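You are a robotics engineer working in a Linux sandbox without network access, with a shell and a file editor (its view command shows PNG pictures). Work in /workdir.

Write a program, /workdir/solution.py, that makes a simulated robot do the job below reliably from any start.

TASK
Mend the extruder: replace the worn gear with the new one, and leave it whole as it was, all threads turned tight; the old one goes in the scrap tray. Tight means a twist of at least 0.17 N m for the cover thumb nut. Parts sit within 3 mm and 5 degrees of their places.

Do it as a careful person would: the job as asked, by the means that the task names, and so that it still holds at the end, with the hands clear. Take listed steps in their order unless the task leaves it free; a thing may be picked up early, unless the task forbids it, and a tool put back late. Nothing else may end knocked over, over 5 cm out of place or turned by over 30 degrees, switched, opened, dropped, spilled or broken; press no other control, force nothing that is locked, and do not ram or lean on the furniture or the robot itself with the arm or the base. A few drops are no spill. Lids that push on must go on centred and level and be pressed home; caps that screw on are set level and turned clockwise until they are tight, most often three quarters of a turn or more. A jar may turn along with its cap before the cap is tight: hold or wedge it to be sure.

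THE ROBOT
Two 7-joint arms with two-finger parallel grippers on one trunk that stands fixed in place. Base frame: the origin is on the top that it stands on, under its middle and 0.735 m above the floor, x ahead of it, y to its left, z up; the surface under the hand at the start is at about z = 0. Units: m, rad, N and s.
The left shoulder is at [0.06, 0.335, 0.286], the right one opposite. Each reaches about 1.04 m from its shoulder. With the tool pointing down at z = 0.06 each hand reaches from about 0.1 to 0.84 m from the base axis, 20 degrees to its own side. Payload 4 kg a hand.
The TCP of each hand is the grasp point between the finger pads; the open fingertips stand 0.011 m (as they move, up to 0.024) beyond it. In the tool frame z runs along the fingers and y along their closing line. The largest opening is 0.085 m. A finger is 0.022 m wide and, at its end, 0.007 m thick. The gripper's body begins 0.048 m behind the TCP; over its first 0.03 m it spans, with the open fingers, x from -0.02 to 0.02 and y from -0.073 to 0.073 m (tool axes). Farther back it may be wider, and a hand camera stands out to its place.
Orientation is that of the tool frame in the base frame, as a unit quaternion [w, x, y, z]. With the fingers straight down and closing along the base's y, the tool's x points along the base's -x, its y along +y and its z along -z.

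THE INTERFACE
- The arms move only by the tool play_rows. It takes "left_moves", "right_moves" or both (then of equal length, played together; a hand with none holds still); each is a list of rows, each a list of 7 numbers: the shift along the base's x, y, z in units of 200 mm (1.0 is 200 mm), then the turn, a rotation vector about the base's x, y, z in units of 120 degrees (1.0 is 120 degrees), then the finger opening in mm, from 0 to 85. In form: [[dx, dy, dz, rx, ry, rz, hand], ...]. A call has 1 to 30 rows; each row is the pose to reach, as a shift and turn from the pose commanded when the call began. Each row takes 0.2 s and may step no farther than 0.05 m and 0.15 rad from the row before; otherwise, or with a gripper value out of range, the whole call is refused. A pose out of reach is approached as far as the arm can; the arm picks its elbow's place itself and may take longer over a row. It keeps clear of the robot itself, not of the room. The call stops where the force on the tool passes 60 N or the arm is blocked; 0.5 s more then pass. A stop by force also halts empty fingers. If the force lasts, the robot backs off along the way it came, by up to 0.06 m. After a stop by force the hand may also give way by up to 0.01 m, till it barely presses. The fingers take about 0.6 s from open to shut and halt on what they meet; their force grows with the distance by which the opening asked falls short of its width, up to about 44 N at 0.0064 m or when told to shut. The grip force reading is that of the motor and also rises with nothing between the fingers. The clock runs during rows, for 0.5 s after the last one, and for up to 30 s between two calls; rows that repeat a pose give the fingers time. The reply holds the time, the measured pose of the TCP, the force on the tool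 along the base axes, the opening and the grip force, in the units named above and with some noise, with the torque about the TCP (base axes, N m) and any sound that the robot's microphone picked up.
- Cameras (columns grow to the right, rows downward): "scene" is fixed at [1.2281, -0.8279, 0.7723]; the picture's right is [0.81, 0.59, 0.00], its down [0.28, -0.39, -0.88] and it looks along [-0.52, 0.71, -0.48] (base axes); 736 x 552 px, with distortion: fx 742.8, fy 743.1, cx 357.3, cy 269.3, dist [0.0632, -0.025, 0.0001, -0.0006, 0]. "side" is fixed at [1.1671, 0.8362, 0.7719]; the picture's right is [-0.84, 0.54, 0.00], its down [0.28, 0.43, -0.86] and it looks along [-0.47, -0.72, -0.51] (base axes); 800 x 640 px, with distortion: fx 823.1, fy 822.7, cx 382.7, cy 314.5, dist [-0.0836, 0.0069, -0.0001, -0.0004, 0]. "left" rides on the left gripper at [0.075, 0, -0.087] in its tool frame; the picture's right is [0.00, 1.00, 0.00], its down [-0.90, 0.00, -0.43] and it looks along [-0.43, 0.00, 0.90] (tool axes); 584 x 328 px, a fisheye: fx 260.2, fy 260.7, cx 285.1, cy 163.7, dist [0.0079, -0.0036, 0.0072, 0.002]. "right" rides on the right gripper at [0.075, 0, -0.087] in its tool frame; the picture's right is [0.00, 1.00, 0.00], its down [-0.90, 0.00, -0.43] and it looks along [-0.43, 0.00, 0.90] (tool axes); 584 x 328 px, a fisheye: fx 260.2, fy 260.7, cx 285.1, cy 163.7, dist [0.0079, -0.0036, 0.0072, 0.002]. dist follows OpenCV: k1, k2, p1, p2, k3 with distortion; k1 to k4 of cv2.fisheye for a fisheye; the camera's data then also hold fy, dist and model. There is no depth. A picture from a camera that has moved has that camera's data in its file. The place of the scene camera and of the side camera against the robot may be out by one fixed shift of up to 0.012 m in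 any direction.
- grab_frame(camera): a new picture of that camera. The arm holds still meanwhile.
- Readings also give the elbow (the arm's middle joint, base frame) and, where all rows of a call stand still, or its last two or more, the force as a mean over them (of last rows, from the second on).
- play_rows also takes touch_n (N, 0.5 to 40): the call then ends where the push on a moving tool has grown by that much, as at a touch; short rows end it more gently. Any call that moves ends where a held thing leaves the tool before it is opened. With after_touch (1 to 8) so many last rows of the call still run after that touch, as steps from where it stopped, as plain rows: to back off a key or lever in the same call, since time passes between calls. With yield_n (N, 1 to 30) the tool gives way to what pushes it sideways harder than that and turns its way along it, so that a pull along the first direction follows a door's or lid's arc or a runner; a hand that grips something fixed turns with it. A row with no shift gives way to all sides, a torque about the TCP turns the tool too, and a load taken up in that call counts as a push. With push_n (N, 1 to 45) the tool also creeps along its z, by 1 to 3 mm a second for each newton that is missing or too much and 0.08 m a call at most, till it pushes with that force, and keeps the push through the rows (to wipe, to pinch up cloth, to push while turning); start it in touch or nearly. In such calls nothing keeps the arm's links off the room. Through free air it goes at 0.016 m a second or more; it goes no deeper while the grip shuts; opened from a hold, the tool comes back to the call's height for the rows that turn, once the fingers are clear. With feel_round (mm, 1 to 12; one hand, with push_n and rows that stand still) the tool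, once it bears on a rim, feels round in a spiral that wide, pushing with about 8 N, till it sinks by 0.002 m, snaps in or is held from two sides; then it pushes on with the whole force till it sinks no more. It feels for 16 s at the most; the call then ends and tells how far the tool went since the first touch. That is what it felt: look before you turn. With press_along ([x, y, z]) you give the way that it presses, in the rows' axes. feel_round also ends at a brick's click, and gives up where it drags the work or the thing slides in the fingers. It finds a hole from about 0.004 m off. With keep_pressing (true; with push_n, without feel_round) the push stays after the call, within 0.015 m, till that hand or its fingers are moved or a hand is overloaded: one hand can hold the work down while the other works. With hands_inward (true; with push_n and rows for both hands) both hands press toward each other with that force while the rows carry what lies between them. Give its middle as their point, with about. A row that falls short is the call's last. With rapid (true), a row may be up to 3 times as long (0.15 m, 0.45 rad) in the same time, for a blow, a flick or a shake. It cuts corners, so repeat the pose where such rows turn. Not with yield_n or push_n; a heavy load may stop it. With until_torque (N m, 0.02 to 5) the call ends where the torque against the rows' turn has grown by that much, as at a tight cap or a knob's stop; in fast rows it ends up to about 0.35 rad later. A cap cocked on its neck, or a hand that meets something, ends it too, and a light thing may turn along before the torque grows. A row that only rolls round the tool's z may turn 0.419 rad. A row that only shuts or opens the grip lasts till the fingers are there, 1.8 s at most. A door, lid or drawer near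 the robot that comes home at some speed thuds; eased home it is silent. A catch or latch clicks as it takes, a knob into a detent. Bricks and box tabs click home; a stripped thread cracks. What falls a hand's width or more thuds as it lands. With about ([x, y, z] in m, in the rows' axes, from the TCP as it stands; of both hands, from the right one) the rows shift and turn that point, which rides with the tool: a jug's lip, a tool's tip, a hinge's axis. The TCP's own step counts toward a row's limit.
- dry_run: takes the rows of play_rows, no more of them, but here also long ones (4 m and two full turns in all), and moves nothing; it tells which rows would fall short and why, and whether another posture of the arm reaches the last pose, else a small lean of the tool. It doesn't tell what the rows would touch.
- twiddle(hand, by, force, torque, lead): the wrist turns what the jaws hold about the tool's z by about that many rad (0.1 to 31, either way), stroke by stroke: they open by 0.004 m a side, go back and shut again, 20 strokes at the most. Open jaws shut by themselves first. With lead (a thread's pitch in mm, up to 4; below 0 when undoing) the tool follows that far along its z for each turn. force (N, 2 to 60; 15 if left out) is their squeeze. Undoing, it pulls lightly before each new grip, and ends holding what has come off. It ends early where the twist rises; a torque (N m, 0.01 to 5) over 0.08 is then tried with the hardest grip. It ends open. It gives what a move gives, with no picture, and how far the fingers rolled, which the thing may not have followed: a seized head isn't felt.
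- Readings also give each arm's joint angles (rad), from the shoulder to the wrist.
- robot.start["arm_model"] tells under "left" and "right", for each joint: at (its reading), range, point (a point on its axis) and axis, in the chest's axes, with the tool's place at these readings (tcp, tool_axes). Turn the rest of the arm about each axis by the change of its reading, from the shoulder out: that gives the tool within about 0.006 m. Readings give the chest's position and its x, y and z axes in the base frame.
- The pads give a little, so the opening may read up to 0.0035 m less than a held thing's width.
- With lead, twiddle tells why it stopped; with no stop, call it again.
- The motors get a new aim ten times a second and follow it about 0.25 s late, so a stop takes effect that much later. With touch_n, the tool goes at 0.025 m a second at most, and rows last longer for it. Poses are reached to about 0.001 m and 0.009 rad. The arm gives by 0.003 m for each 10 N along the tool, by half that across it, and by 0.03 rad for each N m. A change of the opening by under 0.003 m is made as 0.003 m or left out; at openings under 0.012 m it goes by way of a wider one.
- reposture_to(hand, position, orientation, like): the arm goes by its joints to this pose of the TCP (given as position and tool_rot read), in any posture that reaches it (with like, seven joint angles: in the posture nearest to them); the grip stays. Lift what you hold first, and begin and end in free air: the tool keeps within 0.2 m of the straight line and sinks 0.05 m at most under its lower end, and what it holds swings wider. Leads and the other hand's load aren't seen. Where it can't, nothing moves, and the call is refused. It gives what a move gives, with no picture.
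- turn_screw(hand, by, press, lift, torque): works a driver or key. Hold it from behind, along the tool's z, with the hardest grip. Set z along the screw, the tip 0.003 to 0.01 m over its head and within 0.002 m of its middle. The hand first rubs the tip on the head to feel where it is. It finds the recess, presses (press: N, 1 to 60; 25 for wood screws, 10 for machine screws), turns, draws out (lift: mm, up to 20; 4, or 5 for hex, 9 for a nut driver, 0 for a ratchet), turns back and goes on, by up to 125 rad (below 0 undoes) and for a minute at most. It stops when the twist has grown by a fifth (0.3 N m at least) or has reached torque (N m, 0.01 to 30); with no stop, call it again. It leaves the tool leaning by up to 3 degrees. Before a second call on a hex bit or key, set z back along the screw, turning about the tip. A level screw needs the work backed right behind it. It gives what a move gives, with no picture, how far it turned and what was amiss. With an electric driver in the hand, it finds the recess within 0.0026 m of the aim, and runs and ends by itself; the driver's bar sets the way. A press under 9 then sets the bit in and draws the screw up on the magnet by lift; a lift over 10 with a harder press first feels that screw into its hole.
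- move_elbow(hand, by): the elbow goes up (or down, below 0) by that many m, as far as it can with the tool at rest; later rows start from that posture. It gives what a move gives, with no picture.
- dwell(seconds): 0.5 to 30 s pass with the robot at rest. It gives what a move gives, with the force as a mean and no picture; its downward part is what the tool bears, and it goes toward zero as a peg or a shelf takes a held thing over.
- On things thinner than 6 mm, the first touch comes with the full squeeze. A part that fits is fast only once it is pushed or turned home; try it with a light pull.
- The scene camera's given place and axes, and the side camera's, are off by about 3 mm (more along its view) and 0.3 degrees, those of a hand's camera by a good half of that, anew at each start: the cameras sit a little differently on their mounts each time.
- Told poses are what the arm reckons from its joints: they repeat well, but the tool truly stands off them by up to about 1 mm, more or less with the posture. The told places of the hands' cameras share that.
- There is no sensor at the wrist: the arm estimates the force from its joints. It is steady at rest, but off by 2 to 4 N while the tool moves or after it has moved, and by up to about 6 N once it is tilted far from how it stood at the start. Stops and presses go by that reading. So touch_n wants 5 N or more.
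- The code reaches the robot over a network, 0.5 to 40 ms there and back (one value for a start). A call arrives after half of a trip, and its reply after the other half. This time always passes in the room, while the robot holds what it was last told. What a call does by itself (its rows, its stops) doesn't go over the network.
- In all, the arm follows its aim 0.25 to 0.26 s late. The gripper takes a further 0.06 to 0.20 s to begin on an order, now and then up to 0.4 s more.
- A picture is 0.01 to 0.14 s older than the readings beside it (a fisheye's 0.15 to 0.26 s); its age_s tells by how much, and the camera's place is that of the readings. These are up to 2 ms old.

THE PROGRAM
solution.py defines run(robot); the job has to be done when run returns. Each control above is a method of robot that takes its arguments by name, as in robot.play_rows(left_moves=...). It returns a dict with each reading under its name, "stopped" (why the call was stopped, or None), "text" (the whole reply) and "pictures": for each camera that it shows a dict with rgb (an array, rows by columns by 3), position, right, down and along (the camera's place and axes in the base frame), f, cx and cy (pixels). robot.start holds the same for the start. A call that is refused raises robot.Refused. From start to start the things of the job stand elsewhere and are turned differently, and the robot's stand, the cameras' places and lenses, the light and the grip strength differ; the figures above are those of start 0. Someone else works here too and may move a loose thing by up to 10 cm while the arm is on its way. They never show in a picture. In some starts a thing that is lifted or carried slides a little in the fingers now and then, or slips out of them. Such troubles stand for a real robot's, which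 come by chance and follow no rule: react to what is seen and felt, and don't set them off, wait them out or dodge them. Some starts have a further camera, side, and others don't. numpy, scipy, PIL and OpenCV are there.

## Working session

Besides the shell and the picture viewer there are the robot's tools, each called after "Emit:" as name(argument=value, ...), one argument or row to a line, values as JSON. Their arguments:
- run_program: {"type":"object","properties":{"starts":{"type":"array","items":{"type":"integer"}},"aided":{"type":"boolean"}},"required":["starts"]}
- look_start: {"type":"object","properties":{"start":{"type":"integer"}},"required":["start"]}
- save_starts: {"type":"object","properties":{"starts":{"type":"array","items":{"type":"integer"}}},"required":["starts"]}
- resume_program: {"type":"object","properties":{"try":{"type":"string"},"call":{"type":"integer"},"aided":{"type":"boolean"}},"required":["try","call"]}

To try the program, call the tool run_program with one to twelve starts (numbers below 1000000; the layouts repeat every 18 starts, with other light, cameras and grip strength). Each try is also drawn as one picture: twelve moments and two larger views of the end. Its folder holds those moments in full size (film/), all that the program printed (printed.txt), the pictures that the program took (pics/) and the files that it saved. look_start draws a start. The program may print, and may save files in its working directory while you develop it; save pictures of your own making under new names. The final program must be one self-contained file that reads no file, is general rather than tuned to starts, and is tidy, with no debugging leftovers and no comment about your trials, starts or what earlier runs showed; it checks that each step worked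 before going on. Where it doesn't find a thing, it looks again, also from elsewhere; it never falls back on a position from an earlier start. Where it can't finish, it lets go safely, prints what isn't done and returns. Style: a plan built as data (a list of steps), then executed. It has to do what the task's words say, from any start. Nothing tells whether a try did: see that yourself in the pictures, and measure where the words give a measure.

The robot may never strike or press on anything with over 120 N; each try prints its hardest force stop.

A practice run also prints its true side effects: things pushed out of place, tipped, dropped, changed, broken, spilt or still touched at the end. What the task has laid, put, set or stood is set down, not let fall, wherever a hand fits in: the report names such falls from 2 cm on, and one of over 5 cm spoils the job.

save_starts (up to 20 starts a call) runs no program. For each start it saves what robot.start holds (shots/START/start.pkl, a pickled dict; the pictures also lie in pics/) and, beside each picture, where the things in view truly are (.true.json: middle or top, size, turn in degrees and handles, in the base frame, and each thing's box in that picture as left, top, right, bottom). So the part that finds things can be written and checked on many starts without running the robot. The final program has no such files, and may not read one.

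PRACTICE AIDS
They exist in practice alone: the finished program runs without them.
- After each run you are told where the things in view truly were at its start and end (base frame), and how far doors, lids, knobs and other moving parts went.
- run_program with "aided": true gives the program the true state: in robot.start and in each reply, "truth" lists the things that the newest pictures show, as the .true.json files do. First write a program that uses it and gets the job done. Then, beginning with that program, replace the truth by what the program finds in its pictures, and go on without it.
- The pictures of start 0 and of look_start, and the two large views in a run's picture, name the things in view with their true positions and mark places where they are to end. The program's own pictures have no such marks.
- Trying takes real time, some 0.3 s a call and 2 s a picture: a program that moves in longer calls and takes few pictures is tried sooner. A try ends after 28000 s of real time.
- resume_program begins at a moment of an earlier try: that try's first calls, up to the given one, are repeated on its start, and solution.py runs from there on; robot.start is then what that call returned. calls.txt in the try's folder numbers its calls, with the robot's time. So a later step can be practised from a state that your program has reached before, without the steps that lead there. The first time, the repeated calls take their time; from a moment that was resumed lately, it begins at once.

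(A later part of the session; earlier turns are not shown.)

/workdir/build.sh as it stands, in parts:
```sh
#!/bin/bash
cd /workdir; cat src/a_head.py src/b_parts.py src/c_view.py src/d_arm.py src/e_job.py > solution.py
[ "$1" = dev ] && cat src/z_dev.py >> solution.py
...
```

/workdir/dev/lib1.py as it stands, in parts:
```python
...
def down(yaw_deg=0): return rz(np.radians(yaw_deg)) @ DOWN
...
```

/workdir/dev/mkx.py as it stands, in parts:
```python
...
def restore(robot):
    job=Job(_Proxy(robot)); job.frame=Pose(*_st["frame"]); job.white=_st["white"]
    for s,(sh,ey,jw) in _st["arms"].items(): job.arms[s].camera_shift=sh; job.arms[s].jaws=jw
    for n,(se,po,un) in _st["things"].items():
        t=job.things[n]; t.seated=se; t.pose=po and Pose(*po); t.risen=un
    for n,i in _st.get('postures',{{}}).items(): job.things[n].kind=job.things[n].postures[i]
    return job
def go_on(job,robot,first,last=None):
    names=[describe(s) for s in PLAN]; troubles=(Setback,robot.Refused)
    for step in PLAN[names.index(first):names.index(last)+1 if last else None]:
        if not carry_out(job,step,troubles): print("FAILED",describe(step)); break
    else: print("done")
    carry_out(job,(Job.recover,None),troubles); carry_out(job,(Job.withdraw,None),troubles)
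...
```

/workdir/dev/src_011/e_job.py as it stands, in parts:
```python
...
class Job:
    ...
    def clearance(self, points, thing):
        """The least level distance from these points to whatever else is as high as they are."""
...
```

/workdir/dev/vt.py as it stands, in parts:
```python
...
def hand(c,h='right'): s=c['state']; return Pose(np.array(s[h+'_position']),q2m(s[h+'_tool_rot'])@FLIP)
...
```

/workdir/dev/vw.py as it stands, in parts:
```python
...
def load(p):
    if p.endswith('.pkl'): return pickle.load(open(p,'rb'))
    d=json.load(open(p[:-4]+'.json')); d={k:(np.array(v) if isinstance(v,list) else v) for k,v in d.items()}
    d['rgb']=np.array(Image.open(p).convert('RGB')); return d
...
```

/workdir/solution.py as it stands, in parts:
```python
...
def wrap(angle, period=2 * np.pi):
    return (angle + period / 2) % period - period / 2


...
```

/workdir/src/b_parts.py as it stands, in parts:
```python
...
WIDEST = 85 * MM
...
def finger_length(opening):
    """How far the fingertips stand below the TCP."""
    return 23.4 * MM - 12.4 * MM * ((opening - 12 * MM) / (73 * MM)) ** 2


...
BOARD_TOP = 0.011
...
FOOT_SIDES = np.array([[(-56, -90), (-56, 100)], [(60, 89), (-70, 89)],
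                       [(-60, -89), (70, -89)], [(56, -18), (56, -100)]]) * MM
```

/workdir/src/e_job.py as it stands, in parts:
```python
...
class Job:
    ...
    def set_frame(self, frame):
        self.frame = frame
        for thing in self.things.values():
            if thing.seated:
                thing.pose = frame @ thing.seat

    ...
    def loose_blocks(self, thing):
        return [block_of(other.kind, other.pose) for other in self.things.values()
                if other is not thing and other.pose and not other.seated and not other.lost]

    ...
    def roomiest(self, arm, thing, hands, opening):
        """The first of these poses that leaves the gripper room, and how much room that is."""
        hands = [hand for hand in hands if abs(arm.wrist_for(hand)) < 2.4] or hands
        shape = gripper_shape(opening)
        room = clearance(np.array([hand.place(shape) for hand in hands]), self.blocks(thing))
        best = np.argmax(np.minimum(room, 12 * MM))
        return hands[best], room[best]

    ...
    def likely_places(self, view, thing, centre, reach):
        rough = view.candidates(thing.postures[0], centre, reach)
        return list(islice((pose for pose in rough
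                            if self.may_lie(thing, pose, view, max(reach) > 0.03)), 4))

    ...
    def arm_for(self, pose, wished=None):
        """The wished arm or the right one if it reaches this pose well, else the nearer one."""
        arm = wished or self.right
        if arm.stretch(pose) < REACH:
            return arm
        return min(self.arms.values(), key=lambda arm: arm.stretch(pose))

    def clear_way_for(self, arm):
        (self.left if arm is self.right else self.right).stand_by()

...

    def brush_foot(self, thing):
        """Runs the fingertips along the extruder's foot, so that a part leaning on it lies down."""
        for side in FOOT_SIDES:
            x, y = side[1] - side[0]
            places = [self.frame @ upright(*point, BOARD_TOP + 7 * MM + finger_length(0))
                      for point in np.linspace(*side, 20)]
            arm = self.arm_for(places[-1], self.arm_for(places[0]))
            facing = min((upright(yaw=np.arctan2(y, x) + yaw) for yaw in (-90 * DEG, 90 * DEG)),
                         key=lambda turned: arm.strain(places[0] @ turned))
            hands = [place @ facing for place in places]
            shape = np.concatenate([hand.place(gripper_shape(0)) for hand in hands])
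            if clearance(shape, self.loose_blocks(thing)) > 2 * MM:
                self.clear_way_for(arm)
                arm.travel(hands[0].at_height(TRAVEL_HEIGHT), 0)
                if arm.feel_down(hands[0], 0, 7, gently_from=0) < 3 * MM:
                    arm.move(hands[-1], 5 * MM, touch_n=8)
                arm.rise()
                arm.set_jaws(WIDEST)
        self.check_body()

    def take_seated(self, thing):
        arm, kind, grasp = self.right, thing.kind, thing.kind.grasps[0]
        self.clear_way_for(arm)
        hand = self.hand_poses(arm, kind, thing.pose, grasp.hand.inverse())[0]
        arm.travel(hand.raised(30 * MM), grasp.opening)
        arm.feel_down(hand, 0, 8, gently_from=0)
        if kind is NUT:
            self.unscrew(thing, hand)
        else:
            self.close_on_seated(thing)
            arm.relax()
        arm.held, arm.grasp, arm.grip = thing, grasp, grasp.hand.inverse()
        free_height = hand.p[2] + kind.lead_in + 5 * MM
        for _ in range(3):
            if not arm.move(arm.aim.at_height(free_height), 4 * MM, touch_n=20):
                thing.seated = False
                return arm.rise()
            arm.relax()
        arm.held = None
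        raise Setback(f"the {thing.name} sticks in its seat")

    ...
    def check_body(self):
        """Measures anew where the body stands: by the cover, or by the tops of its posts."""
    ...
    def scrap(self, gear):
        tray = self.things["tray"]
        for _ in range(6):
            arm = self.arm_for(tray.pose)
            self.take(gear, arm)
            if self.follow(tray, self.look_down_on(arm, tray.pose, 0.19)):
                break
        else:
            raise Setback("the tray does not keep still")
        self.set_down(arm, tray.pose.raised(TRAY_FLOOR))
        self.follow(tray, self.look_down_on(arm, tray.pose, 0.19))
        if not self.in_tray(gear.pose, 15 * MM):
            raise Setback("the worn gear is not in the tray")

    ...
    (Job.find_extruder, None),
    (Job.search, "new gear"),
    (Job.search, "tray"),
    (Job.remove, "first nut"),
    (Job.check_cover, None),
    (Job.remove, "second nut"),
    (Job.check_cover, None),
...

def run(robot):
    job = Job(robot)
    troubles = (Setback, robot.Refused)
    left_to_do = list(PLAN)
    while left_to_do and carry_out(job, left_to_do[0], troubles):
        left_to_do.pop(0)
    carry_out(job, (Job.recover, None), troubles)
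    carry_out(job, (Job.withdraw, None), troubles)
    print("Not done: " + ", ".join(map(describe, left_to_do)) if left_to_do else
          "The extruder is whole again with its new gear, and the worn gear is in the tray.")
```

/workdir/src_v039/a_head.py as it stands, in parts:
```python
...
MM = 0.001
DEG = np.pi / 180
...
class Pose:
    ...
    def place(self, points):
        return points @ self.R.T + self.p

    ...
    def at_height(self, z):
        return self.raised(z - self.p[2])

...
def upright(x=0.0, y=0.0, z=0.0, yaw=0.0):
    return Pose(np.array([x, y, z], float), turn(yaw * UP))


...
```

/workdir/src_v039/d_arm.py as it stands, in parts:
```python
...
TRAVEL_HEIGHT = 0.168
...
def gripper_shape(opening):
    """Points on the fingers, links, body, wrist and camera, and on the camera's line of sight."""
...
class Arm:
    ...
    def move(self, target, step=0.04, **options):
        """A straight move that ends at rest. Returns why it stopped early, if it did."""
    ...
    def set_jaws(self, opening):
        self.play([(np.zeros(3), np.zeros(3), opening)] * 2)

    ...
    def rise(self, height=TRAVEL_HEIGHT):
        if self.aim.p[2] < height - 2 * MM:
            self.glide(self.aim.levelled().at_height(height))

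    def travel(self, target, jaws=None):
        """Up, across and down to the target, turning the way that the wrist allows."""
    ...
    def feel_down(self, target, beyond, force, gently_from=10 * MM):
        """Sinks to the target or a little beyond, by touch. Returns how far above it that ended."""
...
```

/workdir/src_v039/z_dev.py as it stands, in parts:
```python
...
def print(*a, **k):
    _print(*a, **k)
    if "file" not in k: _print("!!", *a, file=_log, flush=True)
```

```bash
cd /workdir; python3 - <<'E'
p='src/e_job.py'; s=open(p).read()
a=s.index("    def brush_foot"); b=s.index("    def take_seated")
s=s[:a]+'''    def brush_foot(self, thing):
        """Runs the fingertips along the extruder's foot, so that a part leaning on it lies down."""
        for side in FOOT_SIDES:
            x, y = side[1] - side[0]
            way = [self.frame @ upright(*point, BOARD_TOP + 7 * MM + finger_length(0))
                   for point in np.linspace(*side, 21)]
            arm = self.arm_for(way[-1], self.arm_for(way[0]))
            hands = [way[10] @ upright(yaw=np.arctan2(y, x) + way_round * 90 * DEG)
                     for way_round in (-1, 1)]
            facing = self.roomiest(arm, thing, hands, 0)[0].R
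            hands = [Pose(place.p, facing) for place in way]
            shape = np.concatenate([hand.place(gripper_shape(0)) for hand in hands])
            if clearance(shape, self.loose_blocks(thing)) > 2 * MM:
                self.clear_way_for(arm)
                arm.travel(hands[0].at_height(TRAVEL_HEIGHT), 0)
                if arm.feel_down(hands[0], 0, 7, gently_from=0) < 3 * MM:
                    arm.move(hands[-1], 5 * MM, touch_n=8)
                arm.rise()
                arm.set_jaws(WIDEST)
        self.check_body()

'''+s[b:]
open(p,'w').write(s)
import pickle,numpy as np
st=sorted(__import__('glob').glob('runs/039_start2038/state*.pk'))[-5]; S=pickle.load(open(st,'rb'))
def P(x,y,z,yaw=0): c,s_=np.cos(yaw),np.sin(yaw); return (np.array([x,y,z]),np.array([[c,-s_,0],[s_,c,0],[0,0,1.]]))
S['frame']=P(.5692,-.0681,0); S['white']={}
S['arms']={'right':(np.array([.49,.89,-.37])*1e-3,0,.042),'left':(np.zeros(3),0,.03)}
S['things']={'first nut':(False,P(.611,-.185,.011),5.7e-3),'second nut':(False,P(.571,.054,.011),5.7e-3),'cover':(False,P(.459,-.226,.02),0),
 'bearing':(False,P(.5692,-.0681,.011),0),'idler':(True,P(.5692,-.0418,.08),0),'worn gear':(False,P(.642,.16,.015),0),'new gear':(True,P(.5692,-.0681,.069),0),'tray':(False,P(.644,.157,.011),0)}
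print(S['postures'], pickle.load(open(st,'rb'))['things']['tray'])
pickle.dump(S,open('runs/042_start2041/state243.pk','wb'))
open('dev/x_brush.py','w').write('''
def run(robot):
    job=restore(robot); job.things["bearing"].lost=True
    go_on(job,robot,"install bearing","install cover")
''')
E
python3 dev/mkx.py 042_start2041 243 2041 dev/x_brush.py
```

```text
{'first nut': 0, 'second nut': 0, 'cover': 0, 'bearing': 0, 'idler': 0, 'worn gear': 0, 'new gear': 0, 'tray': 0} (False, (array([0.64447677, 0.15276923, 0.011     ]), array([[ 7.24775775e-04,  9.99999737e-01,  0.00000000e+00],
       [-9.99999737e-01,  7.24775775e-04,  0.00000000e+00],
       [ 0.00000000e+00,  0.00000000e+00,  1.00000000e+00]])), 0.0)
1558 solution.py
```

Emit:
resume_program(
  try="042_start2041",
  call=243,
)

```text
start 2041: the program ran to its end; ended at 965 s after 108 calls; force stops 0; side effects: none; picture: runs/043_start2041/film.png
truly, at the start (base frame, m): new gear middle [0.467, 0.041, 0.024], turned 147.0 degrees; idler arm middle [0.58, -0.049, 0.086], turned 90.0 degrees; shaft bearing middle [0.57, -0.07, 0.099], turned 90.0 degrees; gear cover middle [0.57, -0.07, 0.098], turned 90.0 degrees; cover thumb nut middle [0.57, -0.122, 0.108], turned 90.0 degrees; cover thumb nut middle [0.57, -0.018, 0.108], turned 90.0 degrees; worn gear middle [0.57, -0.07, 0.082], turned 90.0 degrees; extruder scrap top [0.645, 0.155, 0.015], turned 90.0 degrees; leaflet middle [0.271, -0.087, 0.133], turned 90.0 degrees; extruder body middle [0.57, -0.07, 0.059], turned 90.0 degrees; scrap tray middle [0.645, 0.155, 0.023], turned 90.0 degrees; extruder service board middle [0.57, -0.07, 0.011], turned 90.0 degrees
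truly, at the end (base frame, m): new gear middle [0.57, -0.07, 0.082], turned 145.0 degrees; idler arm middle [0.579, -0.049, 0.086], turned 90.0 degrees; shaft bearing middle [0.57, -0.07, 0.099], turned 135.0 degrees; gear cover middle [0.57, -0.071, 0.098], turned 90.0 degrees; cover thumb nut middle [0.612, -0.187, 0.018], turned 91.0 degrees; cover thumb nut middle [0.572, 0.052, 0.018], turned 71.0 degrees; worn gear middle [0.643, 0.158, 0.028], turned -160.0 degrees; extruder scrap top [0.645, 0.155, 0.015], turned 90.0 degrees; leaflet middle [0.271, -0.087, 0.133], turned 90.0 degrees; scrap tray middle [0.645, 0.155, 0.023], turned 90.0 degrees
install bearing: the bearing is nowhere to be seen
done
```

```bash
cd /workdir; cp final_v039.py solution.py; d=$(ls -d runs/* | tail -1); echo $d; grep -v "move<glide\|roll<travel" $d/log.txt | cut -c1-230 | head -90
```

```text
runs/043_start2041
STEP install bearing call 0
  #2 t=775.0 PIC p001 right
    = spot bearing r330 None
  #5 t=777.8 PIC p002 right
    = spot bearing r330 None
  #8 t=780.8 PIC p003 right
    = spot bearing r330 None
  #11 t=786.1 PIC p004 right
    = spot bearing r330 None
  #13 t=787.6 PIC p005 right
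    = spot bearing r330 None
  #15 t=790.3 PIC p006 right
    = spot bearing r330 None
  #18 t=797.2 PIC p007 left
    = spot bearing r330 None
  #22 t=804.8 PIC p008 right
    = spot bearing r330 None
  #24 t=806.4 PIC p009 right
    = spot bearing r330 None
  #26 t=809.1 PIC p010 right
    = spot bearing r330 None
  #30 t=818.1 PIC p011 left
    = spot bearing r330 None
  #34 t=826.4 PIC p012 right
    = spot bearing r330 None
  #36 t=828.0 PIC p013 right
    = spot bearing r330 None
  #38 t=830.7 PIC p014 right
    = spot bearing r330 None
  #43 t=845.5 PIC p015 left
    = spot bearing r330 None
  #47 t=861.5 r move<feel_down {'touch_n': 7} (513.5 -158.4 41.1) yaw0.0 tilt0.4 F(-0 2 2) Tz0.25 o=0.0/30 w=1.84 ez=0.43 
    = feel_down short 0.0
  #48 t=868.0 r move<brush_foot {'touch_n': 8} (512.8 -8.5 40.8) yaw0.0 tilt0.5 F(1 3 0) Tz0.18 o=0.0/30 w=1.75 ez=0.41 
  #49 t=870.5 r move<brush_foot {'touch_n': 8} (513.5 31.7 40.7) yaw0.0 tilt0.3 F(-1 2 -0) Tz0.15 o=0.0/30 w=1.76 ez=0.40 
  #51 t=873.7 r set_jaws<brush_foot  (512.9 31.8 168.2) yaw0.0 tilt0.3 F(1 2 -2) Tz0.06 o=85.0/0 w=1.83 ez=0.47 
  #54 t=883.4 r move<feel_down {'touch_n': 7} (629.3 20.6 40.9) yaw-90.0 tilt0.0 F(1 2 -1) Tz0.26 o=0.0/27 w=0.92 ez=0.47 
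    = feel_down short -0.2
  #55 t=889.3 r move<brush_foot {'touch_n': 8} (499.4 21.3 41.5) yaw-90.0 tilt0.2 F(0 1 -2) Tz0.06 o=0.0/27 w=0.73 ez=0.55 
  #57 t=892.5 r set_jaws<brush_foot  (499.0 21.1 167.8) yaw-90.0 tilt0.0 F(1 2 -1) Tz0.06 o=85.0/0 w=0.76 ez=0.60 
  #60 t=903.9 r move<feel_down {'touch_n': 7} (509.4 -157.4 40.5) yaw90.2 tilt0.1 F(0 -0 2) Tz0.33 o=0.0/30 w=-1.11 ez=0.52 
    = feel_down short -0.6
  #61 t=909.8 r move<brush_foot {'touch_n': 8} (639.4 -157.4 40.8) yaw90.3 tilt0.1 F(1 3 0) Tz0.06 o=0.0/30 w=-1.29 ez=0.46 
  #63 t=912.8 r set_jaws<brush_foot  (639.2 -157.1 167.8) yaw90.3 tilt0.1 F(0 2 -2) Tz0.06 o=84.6/0 w=-1.36 ez=0.51 
  #66 t=917.2 PIC p016 right
    = check_body (568.8 -69.0 0.0) yaw-0.4 tilt0.0
!! install bearing: the bearing is nowhere to be seen
  #68 t=918.2 PIC p017 right
    = spot bearing r330 None
  #71 t=921.2 PIC p018 right
    = spot bearing r330 (511.3 54.2 11.0) yaw-0.4 tilt0.0 m1.34
    = best_grasp 0 (511.3 54.2 35.5) yaw-120.4 tilt0.0 room 13
  #74 t=925.0 PIC p019 right
    = spot bearing r20 (511.5 53.1 11.0) yaw-0.4 tilt0.0 m0.92
  #76 t=928.6 r move<feel_down {'touch_n': 7} (511.7 53.0 35.4) yaw-120.3 tilt0.2 F(1 0 -1) Tz0.29 o=42.1/0 w=0.18 ez=0.53 
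    = feel_down short -0.1
  #77 t=930.0 r set_jaws<close_on  (511.7 53.0 35.8) yaw-120.3 tilt0.1 F(1 1 0) Tz0.22 o=26.9/36 w=0.18 ez=0.53 
  #79 t=930.9 PIC p020 right
    = grip_seen bearing depth0 (0.4 -0.6 -24.8) yaw119.9 tilt0.1 was (0.1 -0.2 -24.8) yaw119.9 tilt0.1
  #82 t=933.8 PIC p021 right
    = grip_seen bearing depth0 (0.3 -0.2 -24.8) yaw119.9 tilt0.1 was (0.4 -0.6 -24.8) yaw119.9 tilt0.1
  #84 t=934.7 PIC p022 right
  #85 t=937.8 r move<feel_down {'touch_n': 8} (569.3 -68.3 120.2) yaw-89.9 tilt0.2 F(0 1 1) Tz0.20 o=26.9/36 w=0.88 ez=0.57 ['stopped in row 12 (right hand): TOUCH']
    = feel_down short 1.4
  #86 t=939.1 r set_jaws<let_go  (569.3 -68.3 120.2) yaw-89.9 tilt0.2 F(0 2 0) Tz0.19 o=42.1/0 w=0.88 ez=0.57 
  #87 t=940.6 r move<install  (568.8 -68.6 155.2) yaw-89.9 tilt0.2 F(0 1 0) Tz-0.15 o=42.1/0 w=0.90 ez=0.58 
    = missing_from_seat bearing False
STEP install cover call 87
    = best_grasp 0 (459.0 -226.0 36.5) yaw-90.0 tilt0.0 room 22
  #91 t=944.6 PIC p023 right
    = spot cover r20 (460.0 -226.1 20.4) yaw-0.7 tilt0.4 m1.00
  #93 t=948.2 r move<feel_down {'touch_n': 7} (460.2 -226.3 36.7) yaw-90.9 tilt0.3 F(-0 2 2) Tz0.24 o=62.0/0 w=0.95 ez=0.61 
    = feel_down short -0.2
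  #94 t=949.5 r set_jaws<close_on  (460.2 -226.4 36.7) yaw-90.9 tilt0.3 F(-0 2 2) Tz0.24 o=48.0/37 w=0.95 ez=0.61 
  #96 t=950.4 PIC p024 right
    = grip_seen cover depth0 (-0.1 -0.5 -16.3) yaw90.2 tilt0.3 was (-0.3 -0.2 -16.3) yaw90.2 tilt0.4
  #99 t=953.5 PIC p025 right
    = grip_seen cover depth0 (-1.5 -0.6 -16.3) yaw89.8 tilt1.0 was (-0.1 -0.5 -16.3) yaw90.2 tilt0.3
    = grip_seen cover depth6 (-0.2 -0.6 -18.6) yaw89.9 tilt0.3 was (-0.1 -0.5 -16.3) yaw90.2 tilt0.3
  #101 t=954.6 PIC p026 right
  #102 t=957.8 r move<feel_down {'touch_n': 8} (570.1 -69.5 113.5) yaw-90.2 tilt0.3 F(1 1 1) Tz0.08 o=48.0/36 w=0.87 ez=0.57 ['stopped in row 13 (right hand): TOUCH']
    = feel_down short -0.1
  #103 t=958.9 r set_jaws<let_go  (570.1 -69.5 113.5) yaw-90.2 tilt0.3 F(1 1 0) Tz0.06 o=62.4/0 w=0.87 ez=0.57 
  #104 t=960.4 r move<install  (569.5 -69.1 148.5) yaw-90.2 tilt0.3 F(-1 1 -0) Tz-0.08 o=62.4/0 w=0.89 ez=0.58 
  #106 t=961.3 PIC p027 right
    = check_cover (569.5 -69.1 0.0) yaw-0.2 tilt0.0
!! done
STEP recover call 106
STEP withdraw call 107
```

```bash
cd /workdir; python3 - <<'E'
p='src/e_job.py'; s=open(p).read()
a=s.index("        for side in FOOT_SIDES:"); b=s.index("            hands = [Pose(place.p, facing)")
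s=s[:a]+'''        height = BOARD_TOP + 7 * MM + finger_length(0)
        for side in FOOT_SIDES:
            x, y = side[1] - side[0]
            way = [self.frame @ upright(*point, height) for point in np.linspace(*side, 21)]
            arm = self.arm_for(way[-1], self.arm_for(way[0]))
            middle = self.frame @ upright(*side.mean(axis=0), height, np.arctan2(y, x) - 90 * DEG)
            facing = self.roomiest(arm, thing, [middle, middle @ upright(yaw=np.pi)], 0)[0].R
'''+s[b:]
open(p,'w').write(s)
E
./build.sh; cp solution.py final_v044.py; cp -r src src_v044; awk 'length>100{print FILENAME": "FNR}' solution.py; diff final_v039.py solution.py; grep -nE "open\(|pickle|truth|LOG" solution.py
python3 - <<'E'
# dry check of brush_foot with a stand-in arm: same poses as in the resumed try
import pickle,numpy as np
exec(open('/workdir/solution.py').read())
class R: start=pickle.load(open('/workdir/shots/7/start.pkl','rb'))
j=Job(R()); j.set_frame(upright(.5692,-.0681)); j.check_body=lambda:None; j.clear_way_for=lambda a:None
for a in j.arms.values():
    a.wrist_for=lambda p,a=a: wrap(p.yaw-a.easy_yaw)+(.9 if a.side=='right' else -.9)
    a.travel=lambda t,o,a=a:print(a.side,'from',t.p.round(3),round(t.yaw/DEG),end=' '); a.feel_down=lambda *x,**k:0
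    a.move=lambda t,*x,**k:print('to',t.p.round(3)); a.rise=lambda:None; a.set_jaws=lambda o:None
j.brush_foot(j.things['bearing'])
E
```

```text
1484 solution.py
352a353,355
> # Lines along the sides of the foot, past its corners and clear of the idler's handle.
> FOOT_SIDES = np.array([[(-56, -90), (-56, 100)], [(60, 89), (-70, 89)],
>                        [(-60, -89), (70, -89)], [(56, -18), (56, -100)]]) * MM
1005a1009,1010
>         if thing.pose and thing.kind is not TRAY:
>             self.brush_foot(thing)
1109a1115,1134
> 
>     def brush_foot(self, thing):
>         """Runs the fingertips along the extruder's foot, so that a part leaning on it lies down."""
>         height = BOARD_TOP + 7 * MM + finger_length(0)
>         for side in FOOT_SIDES:
>             x, y = side[1] - side[0]
>             way = [self.frame @ upright(*point, height) for point in np.linspace(*side, 21)]
>             arm = self.arm_for(way[-1], self.arm_for(way[0]))
>             middle = self.frame @ upright(*side.mean(axis=0), height, np.arctan2(y, x) - 90 * DEG)
>             facing = self.roomiest(arm, thing, [middle, middle @ upright(yaw=np.pi)], 0)[0].R
>             hands = [Pose(place.p, facing) for place in way]
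>             shape = np.concatenate([hand.place(gripper_shape(0)) for hand in hands])
>             if clearance(shape, self.loose_blocks(thing)) > 2 * MM:
>                 self.clear_way_for(arm)
>                 arm.travel(hands[0].at_height(TRAVEL_HEIGHT), 0)
>                 if arm.feel_down(hands[0], 0, 7, gently_from=0) < 3 * MM:
>                     arm.move(hands[-1], 5 * MM, touch_n=8)
>                 arm.rise()
>                 arm.set_jaws(WIDEST)
>         self.check_body()
right from [ 0.513 -0.158  0.168] 180 to [0.513 0.032 0.041]
right from [0.629 0.021 0.168] -90 to [0.499 0.021 0.041]
right from [ 0.509 -0.157  0.168] 90 to [ 0.639 -0.157  0.041]
right from [ 0.625 -0.086  0.168] -180 to [ 0.625 -0.168  0.041]
```

Emit:
run_program(
  starts=[2051,2052,2053,2054,2055,2056,2057,2058,2059,2060,2061,2062],
)

```text
start 2051: the program ran to its end; ended at 1166 s after 326 calls; force stops 0; side effects: none; picture: runs/044_start2051/film.png
truly, at the start (base frame, m): new gear middle [0.468, 0.021, 0.024], turned -23.0 degrees; idler arm middle [0.58, -0.099, 0.086], turned 90.0 degrees; shaft bearing middle [0.57, -0.12, 0.099], turned 90.0 degrees; gear cover middle [0.57, -0.12, 0.098], turned 90.0 degrees; cover thumb nut middle [0.57, -0.172, 0.108], turned 90.0 degrees; cover thumb nut middle [0.57, -0.068, 0.108], turned 90.0 degrees; worn gear middle [0.57, -0.12, 0.082], turned 90.0 degrees; extruder scrap top [0.58, 0.06, 0.015], turned 15.0 degrees; leaflet middle [0.281, -0.143, 0.133], turned 92.0 degrees; extruder body middle [0.57, -0.12, 0.059], turned 90.0 degrees; extruder service board middle [0.57, -0.12, 0.011], turned 90.0 degrees; scrap tray middle [0.58, 0.06, 0.023], turned 15.0 degrees
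truly, at the end (base frame, m): new gear middle [0.569, -0.121, 0.082], turned -18.0 degrees; idler arm middle [0.579, -0.1, 0.086], turned 90.0 degrees; shaft bearing middle [0.569, -0.121, 0.099], turned 90.0 degrees; gear cover middle [0.569, -0.121, 0.098], turned 90.0 degrees; cover thumb nut middle [0.569, -0.173, 0.108], turned 10.0 degrees; cover thumb nut middle [0.569, -0.069, 0.108], turned 15.0 degrees; worn gear middle [0.58, 0.061, 0.028], turned 87.0 degrees; extruder scrap top [0.58, 0.06, 0.015], turned 15.0 degrees; leaflet middle [0.281, -0.143, 0.133], turned 92.0 degrees; extruder body middle [0.569, -0.121, 0.059], turned 90.0 degrees; extruder service board middle [0.57, -0.12, 0.011], turned 90.0 degrees
The extruder is whole again with its new gear, and the worn gear is in the tray.

start 2052: the program ran to its end; ended at 1215 s after 349 calls; force stops 0; side effects: none; picture: runs/044_start2052/film.png
truly, at the start (base frame, m): new gear middle [0.652, -0.092, 0.024], turned 102.0 degrees; idler arm middle [0.58, -0.049, 0.086], turned 90.0 degrees; shaft bearing middle [0.57, -0.07, 0.099], turned 90.0 degrees; gear cover middle [0.57, -0.07, 0.098], turned 90.0 degrees; cover thumb nut middle [0.57, -0.122, 0.108], turned 90.0 degrees; cover thumb nut middle [0.57, -0.018, 0.108], turned 90.0 degrees; worn gear middle [0.57, -0.07, 0.082], turned 90.0 degrees; extruder scrap top [0.645, 0.155, 0.015], turned 90.0 degrees; scrap tray middle [0.645, 0.155, 0.023], turned 90.0 degrees; leaflet middle [0.291, -0.098, 0.133], turned 94.0 degrees; extruder body middle [0.57, -0.07, 0.059], turned 90.0 degrees; extruder service board middle [0.57, -0.07, 0.011], turned 90.0 degrees
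truly, at the end (base frame, m): new gear middle [0.569, -0.07, 0.082], turned 36.0 degrees; idler arm middle [0.579, -0.049, 0.086], turned 90.0 degrees; shaft bearing middle [0.569, -0.07, 0.099], turned 91.0 degrees; gear cover middle [0.569, -0.07, 0.098], turned 90.0 degrees; cover thumb nut middle [0.569, -0.122, 0.108], turned 11.0 degrees; cover thumb nut middle [0.569, -0.018, 0.108], turned 17.0 degrees; worn gear middle [0.648, 0.152, 0.028], turned 35.0 degrees; extruder scrap top [0.645, 0.155, 0.015], turned 90.0 degrees; leaflet middle [0.291, -0.098, 0.133], turned 94.0 degrees; scrap tray middle [0.645, 0.155, 0.023], turned 90.0 degrees
The extruder is whole again with its new gear, and the worn gear is in the tray.

start 2053: the program ran to its end; ended at 1207 s after 347 calls; force stops 0; side effects: none; picture: runs/044_start2053/film.png
truly, at the start (base frame, m): new gear middle [0.472, -0.012, 0.024], turned -68.0 degrees; idler arm middle [0.58, -0.049, 0.086], turned 90.0 degrees; shaft bearing middle [0.57, -0.07, 0.099], turned 90.0 degrees; gear cover middle [0.57, -0.07, 0.098], turned 90.0 degrees; cover thumb nut middle [0.57, -0.122, 0.108], turned 90.0 degrees; cover thumb nut middle [0.57, -0.018, 0.108], turned 90.0 degrees; worn gear middle [0.57, -0.07, 0.082], turned 90.0 degrees; extruder scrap top [0.645, 0.155, 0.015], turned 90.0 degrees; scrap tray middle [0.645, 0.155, 0.023], turned 90.0 degrees; leaflet middle [0.282, -0.069, 0.133], turned 88.0 degrees; extruder body middle [0.57, -0.07, 0.059], turned 90.0 degrees; extruder service board middle [0.57, -0.07, 0.011], turned 90.0 degrees
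truly, at the end (base frame, m): new gear middle [0.57, -0.07, 0.082], turned -71.0 degrees; idler arm middle [0.579, -0.049, 0.086], turned 91.0 degrees; shaft bearing middle [0.57, -0.07, 0.099], turned 90.0 degrees; gear cover middle [0.57, -0.07, 0.098], turned 91.0 degrees; cover thumb nut middle [0.571, -0.122, 0.108], turned 8.0 degrees; cover thumb nut middle [0.569, -0.018, 0.108], turned 14.0 degrees; worn gear middle [0.642, 0.154, 0.028], turned 162.0 degrees; extruder scrap top [0.645, 0.155, 0.015], turned 90.0 degrees; leaflet middle [0.282, -0.069, 0.133], turned 88.0 degrees; scrap tray middle [0.645, 0.155, 0.023], turned 90.0 degrees
The extruder is whole again with its new gear, and the worn gear is in the tray.

start 2054: the program ran to its end; ended at 1238 s after 363 calls; force stops 0; side effects: none; picture: runs/044_start2054/film.png
truly, at the start (base frame, m): new gear middle [0.51, 0.254, 0.024], turned -136.0 degrees; idler arm middle [0.579, 0.051, 0.086], turned 90.0 degrees; shaft bearing middle [0.57, 0.03, 0.099], turned 90.0 degrees; gear cover middle [0.57, 0.03, 0.098], turned 90.0 degrees; cover thumb nut middle [0.57, -0.022, 0.108], turned 90.0 degrees; cover thumb nut middle [0.57, 0.082, 0.108], turned 90.0 degrees; worn gear middle [0.57, 0.03, 0.082], turned 90.0 degrees; extruder scrap top [0.645, 0.255, 0.015], turned 90.0 degrees; scrap tray middle [0.645, 0.255, 0.023], turned 90.0 degrees; leaflet middle [0.293, 0.049, 0.133], turned 93.0 degrees; extruder body middle [0.57, 0.03, 0.059], turned 90.0 degrees; extruder service board middle [0.57, 0.03, 0.011], turned 90.0 degrees
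truly, at the end (base frame, m): new gear middle [0.569, 0.028, 0.082], turned -125.0 degrees; idler arm middle [0.578, 0.049, 0.086], turned 91.0 degrees; shaft bearing middle [0.569, 0.028, 0.099], turned 91.0 degrees; gear cover middle [0.569, 0.028, 0.098], turned 91.0 degrees; cover thumb nut middle [0.569, -0.024, 0.108], turned -7.0 degrees; cover thumb nut middle [0.568, 0.08, 0.108], turned 13.0 degrees; worn gear middle [0.644, 0.255, 0.028], turned 145.0 degrees; extruder scrap top [0.645, 0.255, 0.015], turned 90.0 degrees; scrap tray middle [0.645, 0.255, 0.023], turned 90.0 degrees; leaflet middle [0.293, 0.049, 0.133], turned 93.0 degrees
The extruder is whole again with its new gear, and the worn gear is in the tray.

start 2055: the program ran to its end; ended at 1175 s after 327 calls; force stops 0; side effects: none; picture: runs/044_start2055/film.png
truly, at the start (base frame, m): new gear middle [0.417, 0.028, 0.024], turned 160.0 degrees; idler arm middle [0.529, 0.001, 0.086], turned 90.0 degrees; shaft bearing middle [0.52, -0.02, 0.099], turned 90.0 degrees; gear cover middle [0.52, -0.02, 0.098], turned 90.0 degrees; cover thumb nut middle [0.52, -0.072, 0.108], turned 90.0 degrees; cover thumb nut middle [0.52, 0.032, 0.108], turned 90.0 degrees; worn gear middle [0.52, -0.02, 0.082], turned 90.0 degrees; extruder scrap top [0.446, 0.157, 0.015], turned -82.0 degrees; extruder body middle [0.52, -0.02, 0.059], turned 90.0 degrees; extruder service board middle [0.52, -0.02, 0.011], turned 90.0 degrees; leaflet middle [0.225, -0.001, 0.133], turned 82.0 degrees; scrap tray middle [0.446, 0.157, 0.023], turned -82.0 degrees
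truly, at the end (base frame, m): new gear middle [0.522, -0.02, 0.082], turned 162.0 degrees; idler arm middle [0.531, 0.0, 0.086], turned 89.0 degrees; shaft bearing middle [0.522, -0.02, 0.099], turned 88.0 degrees; gear cover middle [0.522, -0.02, 0.098], turned 89.0 degrees; cover thumb nut middle [0.521, -0.072, 0.108], turned 1.0 degrees; cover thumb nut middle [0.522, 0.032, 0.108], turned -1.0 degrees; worn gear middle [0.447, 0.157, 0.028], turned 44.0 degrees; extruder scrap top [0.446, 0.157, 0.015], turned -82.0 degrees; scrap tray middle [0.446, 0.157, 0.023], turned -82.0 degrees
The extruder is whole again with its new gear, and the worn gear is in the tray.

start 2056: the program ran to its end; ended at 1199 s after 346 calls; force stops 0; side effects: none; picture: runs/044_start2056/film.png
truly, at the start (base frame, m): new gear middle [0.565, 0.11, 0.024], turned 1.0 degrees; idler arm middle [0.58, -0.049, 0.086], turned 90.0 degrees; shaft bearing middle [0.57, -0.07, 0.099], turned 90.0 degrees; gear cover middle [0.57, -0.07, 0.098], turned 90.0 degrees; cover thumb nut middle [0.57, -0.122, 0.108], turned 90.0 degrees; cover thumb nut middle [0.57, -0.018, 0.108], turned 90.0 degrees; worn gear middle [0.57, -0.07, 0.082], turned 90.0 degrees; extruder scrap top [0.645, 0.155, 0.015], turned 90.0 degrees; leaflet middle [0.271, -0.097, 0.133], turned 99.0 degrees; scrap tray middle [0.645, 0.155, 0.023], turned 90.0 degrees; extruder body middle [0.57, -0.07, 0.059], turned 90.0 degrees; extruder service board middle [0.57, -0.07, 0.011], turned 90.0 degrees
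truly, at the end (base frame, m): new gear middle [0.571, -0.07, 0.082], turned 36.0 degrees; idler arm middle [0.58, -0.049, 0.086], turned 90.0 degrees; shaft bearing middle [0.571, -0.07, 0.099], turned 89.0 degrees; gear cover middle [0.571, -0.07, 0.098], turned 90.0 degrees; cover thumb nut middle [0.57, -0.122, 0.108], turned 9.0 degrees; cover thumb nut middle [0.571, -0.018, 0.108], turned 15.0 degrees; worn gear middle [0.647, 0.157, 0.028], turned 144.0 degrees; extruder scrap top [0.645, 0.155, 0.015], turned 90.0 degrees; leaflet middle [0.271, -0.097, 0.133], turned 99.0 degrees; scrap tray middle [0.645, 0.155, 0.023], turned 90.0 degrees
The extruder is whole again with its new gear, and the worn gear is in the tray.

start 2057: the program ran to its end; ended at 1207 s after 347 calls; force stops 0; side effects: none; picture: runs/044_start2057/film.png
truly, at the start (base frame, m): new gear middle [0.517, 0.047, 0.024], turned 77.0 degrees; idler arm middle [0.58, -0.099, 0.086], turned 90.0 degrees; shaft bearing middle [0.57, -0.12, 0.099], turned 90.0 degrees; gear cover middle [0.57, -0.12, 0.098], turned 90.0 degrees; cover thumb nut middle [0.57, -0.172, 0.108], turned 90.0 degrees; cover thumb nut middle [0.57, -0.068, 0.108], turned 90.0 degrees; worn gear middle [0.57, -0.12, 0.082], turned 90.0 degrees; extruder scrap top [0.645, 0.105, 0.015], turned 90.0 degrees; extruder body middle [0.57, -0.12, 0.059], turned 90.0 degrees; leaflet middle [0.287, -0.107, 0.133], turned 95.0 degrees; extruder service board middle [0.57, -0.12, 0.011], turned 90.0 degrees; scrap tray middle [0.645, 0.105, 0.023], turned 90.0 degrees
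truly, at the end (base frame, m): new gear middle [0.57, -0.12, 0.082], turned 90.0 degrees; idler arm middle [0.58, -0.1, 0.086], turned 89.0 degrees; shaft bearing middle [0.57, -0.12, 0.099], turned 90.0 degrees; gear cover middle [0.571, -0.121, 0.098], turned 90.0 degrees; cover thumb nut middle [0.57, -0.172, 0.108], turned 8.0 degrees; cover thumb nut middle [0.571, -0.068, 0.108], turned -1.0 degrees; worn gear middle [0.647, 0.104, 0.028], turned 140.0 degrees; extruder scrap top [0.645, 0.105, 0.015], turned 90.0 degrees; leaflet middle [0.287, -0.107, 0.133], turned 95.0 degrees; extruder body middle [0.571, -0.12, 0.059], turned 90.0 degrees; extruder service board middle [0.57, -0.12, 0.011], turned 90.0 degrees
The extruder is whole again with its new gear, and the worn gear is in the tray.

start 2058: the program ran to its end; ended at 1235 s after 376 calls; force stops 0; side effects: none; picture: runs/044_start2058/film.png
truly, at the start (base frame, m): new gear middle [0.49, 0.157, 0.024], turned 36.0 degrees; idler arm middle [0.529, 0.001, 0.086], turned 90.0 degrees; shaft bearing middle [0.52, -0.02, 0.099], turned 90.0 degrees; gear cover middle [0.52, -0.02, 0.098], turned 90.0 degrees; cover thumb nut middle [0.52, -0.072, 0.108], turned 90.0 degrees; cover thumb nut middle [0.52, 0.032, 0.108], turned 90.0 degrees; worn gear middle [0.52, -0.02, 0.082], turned 90.0 degrees; extruder scrap top [0.595, 0.205, 0.015], turned 90.0 degrees; extruder body middle [0.52, -0.02, 0.059], turned 90.0 degrees; extruder service board middle [0.52, -0.02, 0.011], turned 90.0 degrees; leaflet middle [0.213, 0.009, 0.133], turned 91.0 degrees; scrap tray middle [0.595, 0.205, 0.023], turned 90.0 degrees
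truly, at the end (base frame, m): new gear middle [0.52, -0.021, 0.082], turned 37.0 degrees; idler arm middle [0.53, 0.0, 0.086], turned 90.0 degrees; shaft bearing middle [0.52, -0.021, 0.099], turned 91.0 degrees; gear cover middle [0.52, -0.021, 0.098], turned 90.0 degrees; cover thumb nut middle [0.52, -0.072, 0.108], turned 15.0 degrees; cover thumb nut middle [0.521, 0.032, 0.108], turned 5.0 degrees; worn gear middle [0.594, 0.205, 0.028], turned 141.0 degrees; extruder scrap top [0.595, 0.205, 0.015], turned 90.0 degrees; scrap tray middle [0.595, 0.205, 0.023], turned 90.0 degrees
scrap worn gear: the fingers did not get hold of the worn gear
The extruder is whole again with its new gear, and the worn gear is in the tray.

start 2059: the program ran to its end; ended at 1268 s after 391 calls; force stops 0; side effects: none; picture: runs/044_start2059/film.png
truly, at the start (base frame, m): new gear middle [0.467, 0.041, 0.024], turned 147.0 degrees; idler arm middle [0.58, -0.049, 0.086], turned 90.0 degrees; shaft bearing middle [0.57, -0.07, 0.099], turned 90.0 degrees; gear cover middle [0.57, -0.07, 0.098], turned 90.0 degrees; cover thumb nut middle [0.57, -0.122, 0.108], turned 90.0 degrees; cover thumb nut middle [0.57, -0.018, 0.108], turned 90.0 degrees; worn gear middle [0.57, -0.07, 0.082], turned 90.0 degrees; extruder scrap top [0.645, 0.155, 0.015], turned 90.0 degrees; leaflet middle [0.271, -0.087, 0.133], turned 90.0 degrees; extruder body middle [0.57, -0.07, 0.059], turned 90.0 degrees; scrap tray middle [0.645, 0.155, 0.023], turned 90.0 degrees; extruder service board middle [0.57, -0.07, 0.011], turned 90.0 degrees
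truly, at the end (base frame, m): new gear middle [0.571, -0.07, 0.082], turned 144.0 degrees; idler arm middle [0.58, -0.049, 0.086], turned 90.0 degrees; shaft bearing middle [0.571, -0.07, 0.099], turned 88.0 degrees; gear cover middle [0.571, -0.07, 0.098], turned 90.0 degrees; cover thumb nut middle [0.57, -0.122, 0.108], turned -3.0 degrees; cover thumb nut middle [0.571, -0.018, 0.108], turned 11.0 degrees; worn gear middle [0.643, 0.155, 0.028], turned 144.0 degrees; extruder scrap top [0.645, 0.155, 0.015], turned 90.0 degrees; leaflet middle [0.271, -0.087, 0.133], turned 90.0 degrees; scrap tray middle [0.645, 0.155, 0.023], turned 90.0 degrees
start thread first nut: the fingers did not get hold of the first nut
The extruder is whole again with its new gear, and the worn gear is in the tray.

start 2060: the program ran to its end; ended at 1194 s after 347 calls; force stops 0; side effects: none; picture: runs/044_start2060/film.png
truly, at the start (base frame, m): new gear middle [0.462, -0.01, 0.024], turned 147.0 degrees; idler arm middle [0.58, -0.099, 0.086], turned 90.0 degrees; shaft bearing middle [0.57, -0.12, 0.099], turned 90.0 degrees; gear cover middle [0.57, -0.12, 0.098], turned 90.0 degrees; cover thumb nut middle [0.57, -0.172, 0.108], turned 90.0 degrees; cover thumb nut middle [0.57, -0.068, 0.108], turned 90.0 degrees; worn gear middle [0.57, -0.12, 0.082], turned 90.0 degrees; extruder scrap top [0.645, 0.105, 0.015], turned 90.0 degrees; extruder body middle [0.57, -0.12, 0.059], turned 90.0 degrees; leaflet middle [0.275, -0.099, 0.133], turned 88.0 degrees; extruder service board middle [0.57, -0.12, 0.011], turned 90.0 degrees; scrap tray middle [0.645, 0.105, 0.023], turned 90.0 degrees
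truly, at the end (base frame, m): new gear middle [0.57, -0.12, 0.082], turned 145.0 degrees; idler arm middle [0.579, -0.099, 0.086], turned 91.0 degrees; shaft bearing middle [0.57, -0.12, 0.099], turned 91.0 degrees; gear cover middle [0.571, -0.12, 0.098], turned 90.0 degrees; cover thumb nut middle [0.571, -0.172, 0.108], turned 16.0 degrees; cover thumb nut middle [0.57, -0.068, 0.108], turned 20.0 degrees; worn gear middle [0.647, 0.106, 0.028], turned 142.0 degrees; extruder scrap top [0.645, 0.105, 0.015], turned 90.0 degrees; leaflet middle [0.275, -0.099, 0.133], turned 88.0 degrees; extruder body middle [0.57, -0.12, 0.059], turned 90.0 degrees; extruder service board middle [0.57, -0.12, 0.011], turned 90.0 degrees
The extruder is whole again with its new gear, and the worn gear is in the tray.

start 2061: the program ran to its end; ended at 1167 s after 321 calls; force stops 0; side effects: none; picture: runs/044_start2061/film.png
truly, at the start (base frame, m): new gear middle [0.476, -0.088, 0.024], turned -36.0 degrees; idler arm middle [0.579, -0.049, 0.086], turned 90.0 degrees; shaft bearing middle [0.57, -0.07, 0.099], turned 90.0 degrees; gear cover middle [0.57, -0.07, 0.098], turned 90.0 degrees; cover thumb nut middle [0.57, -0.122, 0.108], turned 90.0 degrees; cover thumb nut middle [0.57, -0.018, 0.108], turned 90.0 degrees; worn gear middle [0.57, -0.07, 0.082], turned 90.0 degrees; extruder scrap top [0.545, 0.126, 0.015], turned 149.0 degrees; scrap tray middle [0.545, 0.126, 0.023], turned 149.0 degrees; leaflet middle [0.261, -0.091, 0.133], turned 92.0 degrees; extruder body middle [0.57, -0.07, 0.059], turned 90.0 degrees; extruder service board middle [0.57, -0.07, 0.011], turned 90.0 degrees
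truly, at the end (base frame, m): new gear middle [0.57, -0.07, 0.082], turned -35.0 degrees; idler arm middle [0.579, -0.049, 0.086], turned 90.0 degrees; shaft bearing middle [0.57, -0.07, 0.099], turned 90.0 degrees; gear cover middle [0.569, -0.07, 0.098], turned 90.0 degrees; cover thumb nut middle [0.57, -0.122, 0.108], turned 9.0 degrees; cover thumb nut middle [0.57, -0.018, 0.108], turned 13.0 degrees; worn gear middle [0.546, 0.127, 0.028], turned 95.0 degrees; extruder scrap top [0.545, 0.126, 0.015], turned 149.0 degrees; leaflet middle [0.261, -0.091, 0.133], turned 92.0 degrees; scrap tray middle [0.545, 0.126, 0.023], turned 149.0 degrees
The extruder is whole again with its new gear, and the worn gear is in the tray.

start 2062: the program ran to its end; ended at 1192 s after 340 calls; force stops 0; side effects: none; picture: runs/044_start2062/film.png
truly, at the start (base frame, m): new gear middle [0.462, -0.02, 0.024], turned -156.0 degrees; idler arm middle [0.58, -0.099, 0.086], turned 90.0 degrees; shaft bearing middle [0.57, -0.12, 0.099], turned 90.0 degrees; gear cover middle [0.57, -0.12, 0.098], turned 90.0 degrees; cover thumb nut middle [0.57, -0.172, 0.108], turned 90.0 degrees; cover thumb nut middle [0.57, -0.068, 0.108], turned 90.0 degrees; worn gear middle [0.57, -0.12, 0.082], turned 90.0 degrees; extruder scrap top [0.573, 0.082, 0.015], turned 106.0 degrees; leaflet middle [0.296, -0.137, 0.133], turned 90.0 degrees; extruder body middle [0.57, -0.12, 0.059], turned 90.0 degrees; extruder service board middle [0.57, -0.12, 0.011], turned 90.0 degrees; scrap tray middle [0.573, 0.082, 0.023], turned 106.0 degrees
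truly, at the end (base frame, m): new gear middle [0.57, -0.12, 0.082], turned -179.0 degrees; idler arm middle [0.579, -0.099, 0.086], turned 90.0 degrees; shaft bearing middle [0.57, -0.12, 0.099], turned 99.0 degrees; gear cover middle [0.57, -0.12, 0.098], turned 90.0 degrees; cover thumb nut middle [0.57, -0.172, 0.108], turned 18.0 degrees; cover thumb nut middle [0.569, -0.068, 0.108], turned 14.0 degrees; worn gear middle [0.573, 0.084, 0.028], turned 52.0 degrees; extruder scrap top [0.573, 0.082, 0.015], turned 106.0 degrees; leaflet middle [0.296, -0.137, 0.133], turned 90.0 degrees; extruder body middle [0.57, -0.12, 0.059], turned 90.0 degrees; extruder service board middle [0.57, -0.12, 0.011], turned 90.0 degrees
install new gear: the new gear slipped out of the fingers
The extruder is whole again with its new gear, and the worn gear is in the tray.
```

```bash
cd /workdir; cmp solution.py final_v044.py && cmp solution.py runs/044_start2062/solution.py && echo "solution.py is the tested build"; tail -62 solution.py
```

```text
solution.py is the tested build
        for arm in self.arms.values():
            arm.stand_by()


PLAN = [
    (Job.spread_arms, None),
    (Job.find_extruder, None),
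    (Job.search, "new gear"),
    (Job.search, "tray"),
    (Job.remove, "first nut"),
    (Job.check_cover, None),
    (Job.remove, "second nut"),
    (Job.check_cover, None),
    (Job.remove, "cover"),
    (Job.remove, "bearing"),
    (Job.remove, "idler"),
    (Job.scrap, "worn gear"),
    (Job.install, "new gear"),
    (Job.install, "idler"),
    (Job.install, "bearing"),
    (Job.install, "cover"),
    (Job.sight_studs, None),
    (Job.start_thread, "first nut"),
    (Job.tighten, "first nut"),
    (Job.sight_studs, None),
    (Job.start_thread, "second nut"),
    (Job.tighten, "second nut"),
    (Job.check_cover, None),
    (Job.inspect, "first nut"),
    (Job.inspect, "second nut"),
]
TRIES = 7


def describe(step):
    action, name = step
    return f"{action.__name__.replace('_', ' ')} {name or ''}".strip()


def carry_out(job, step, troubles):
    action, name = step
    for attempt in range(TRIES):
        try:
            if attempt:
                job.recover()
            action(job, *[job.things[name]] if name else [])
            return True
        except troubles as trouble:
            print(f"{describe(step)}: {trouble}")
    return False


def run(robot):
    job = Job(robot)
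    troubles = (Setback, robot.Refused)
    left_to_do = list(PLAN)
    while left_to_do and carry_out(job, left_to_do[0], troubles):
        left_to_do.pop(0)
    carry_out(job, (Job.recover, None), troubles)
    carry_out(job, (Job.withdraw, None), troubles)
    print("Not done: " + ", ".join(map(describe, left_to_do)) if left_to_do else
          "The extruder is whole again with its new gear, and the worn gear is in the tray.")
```

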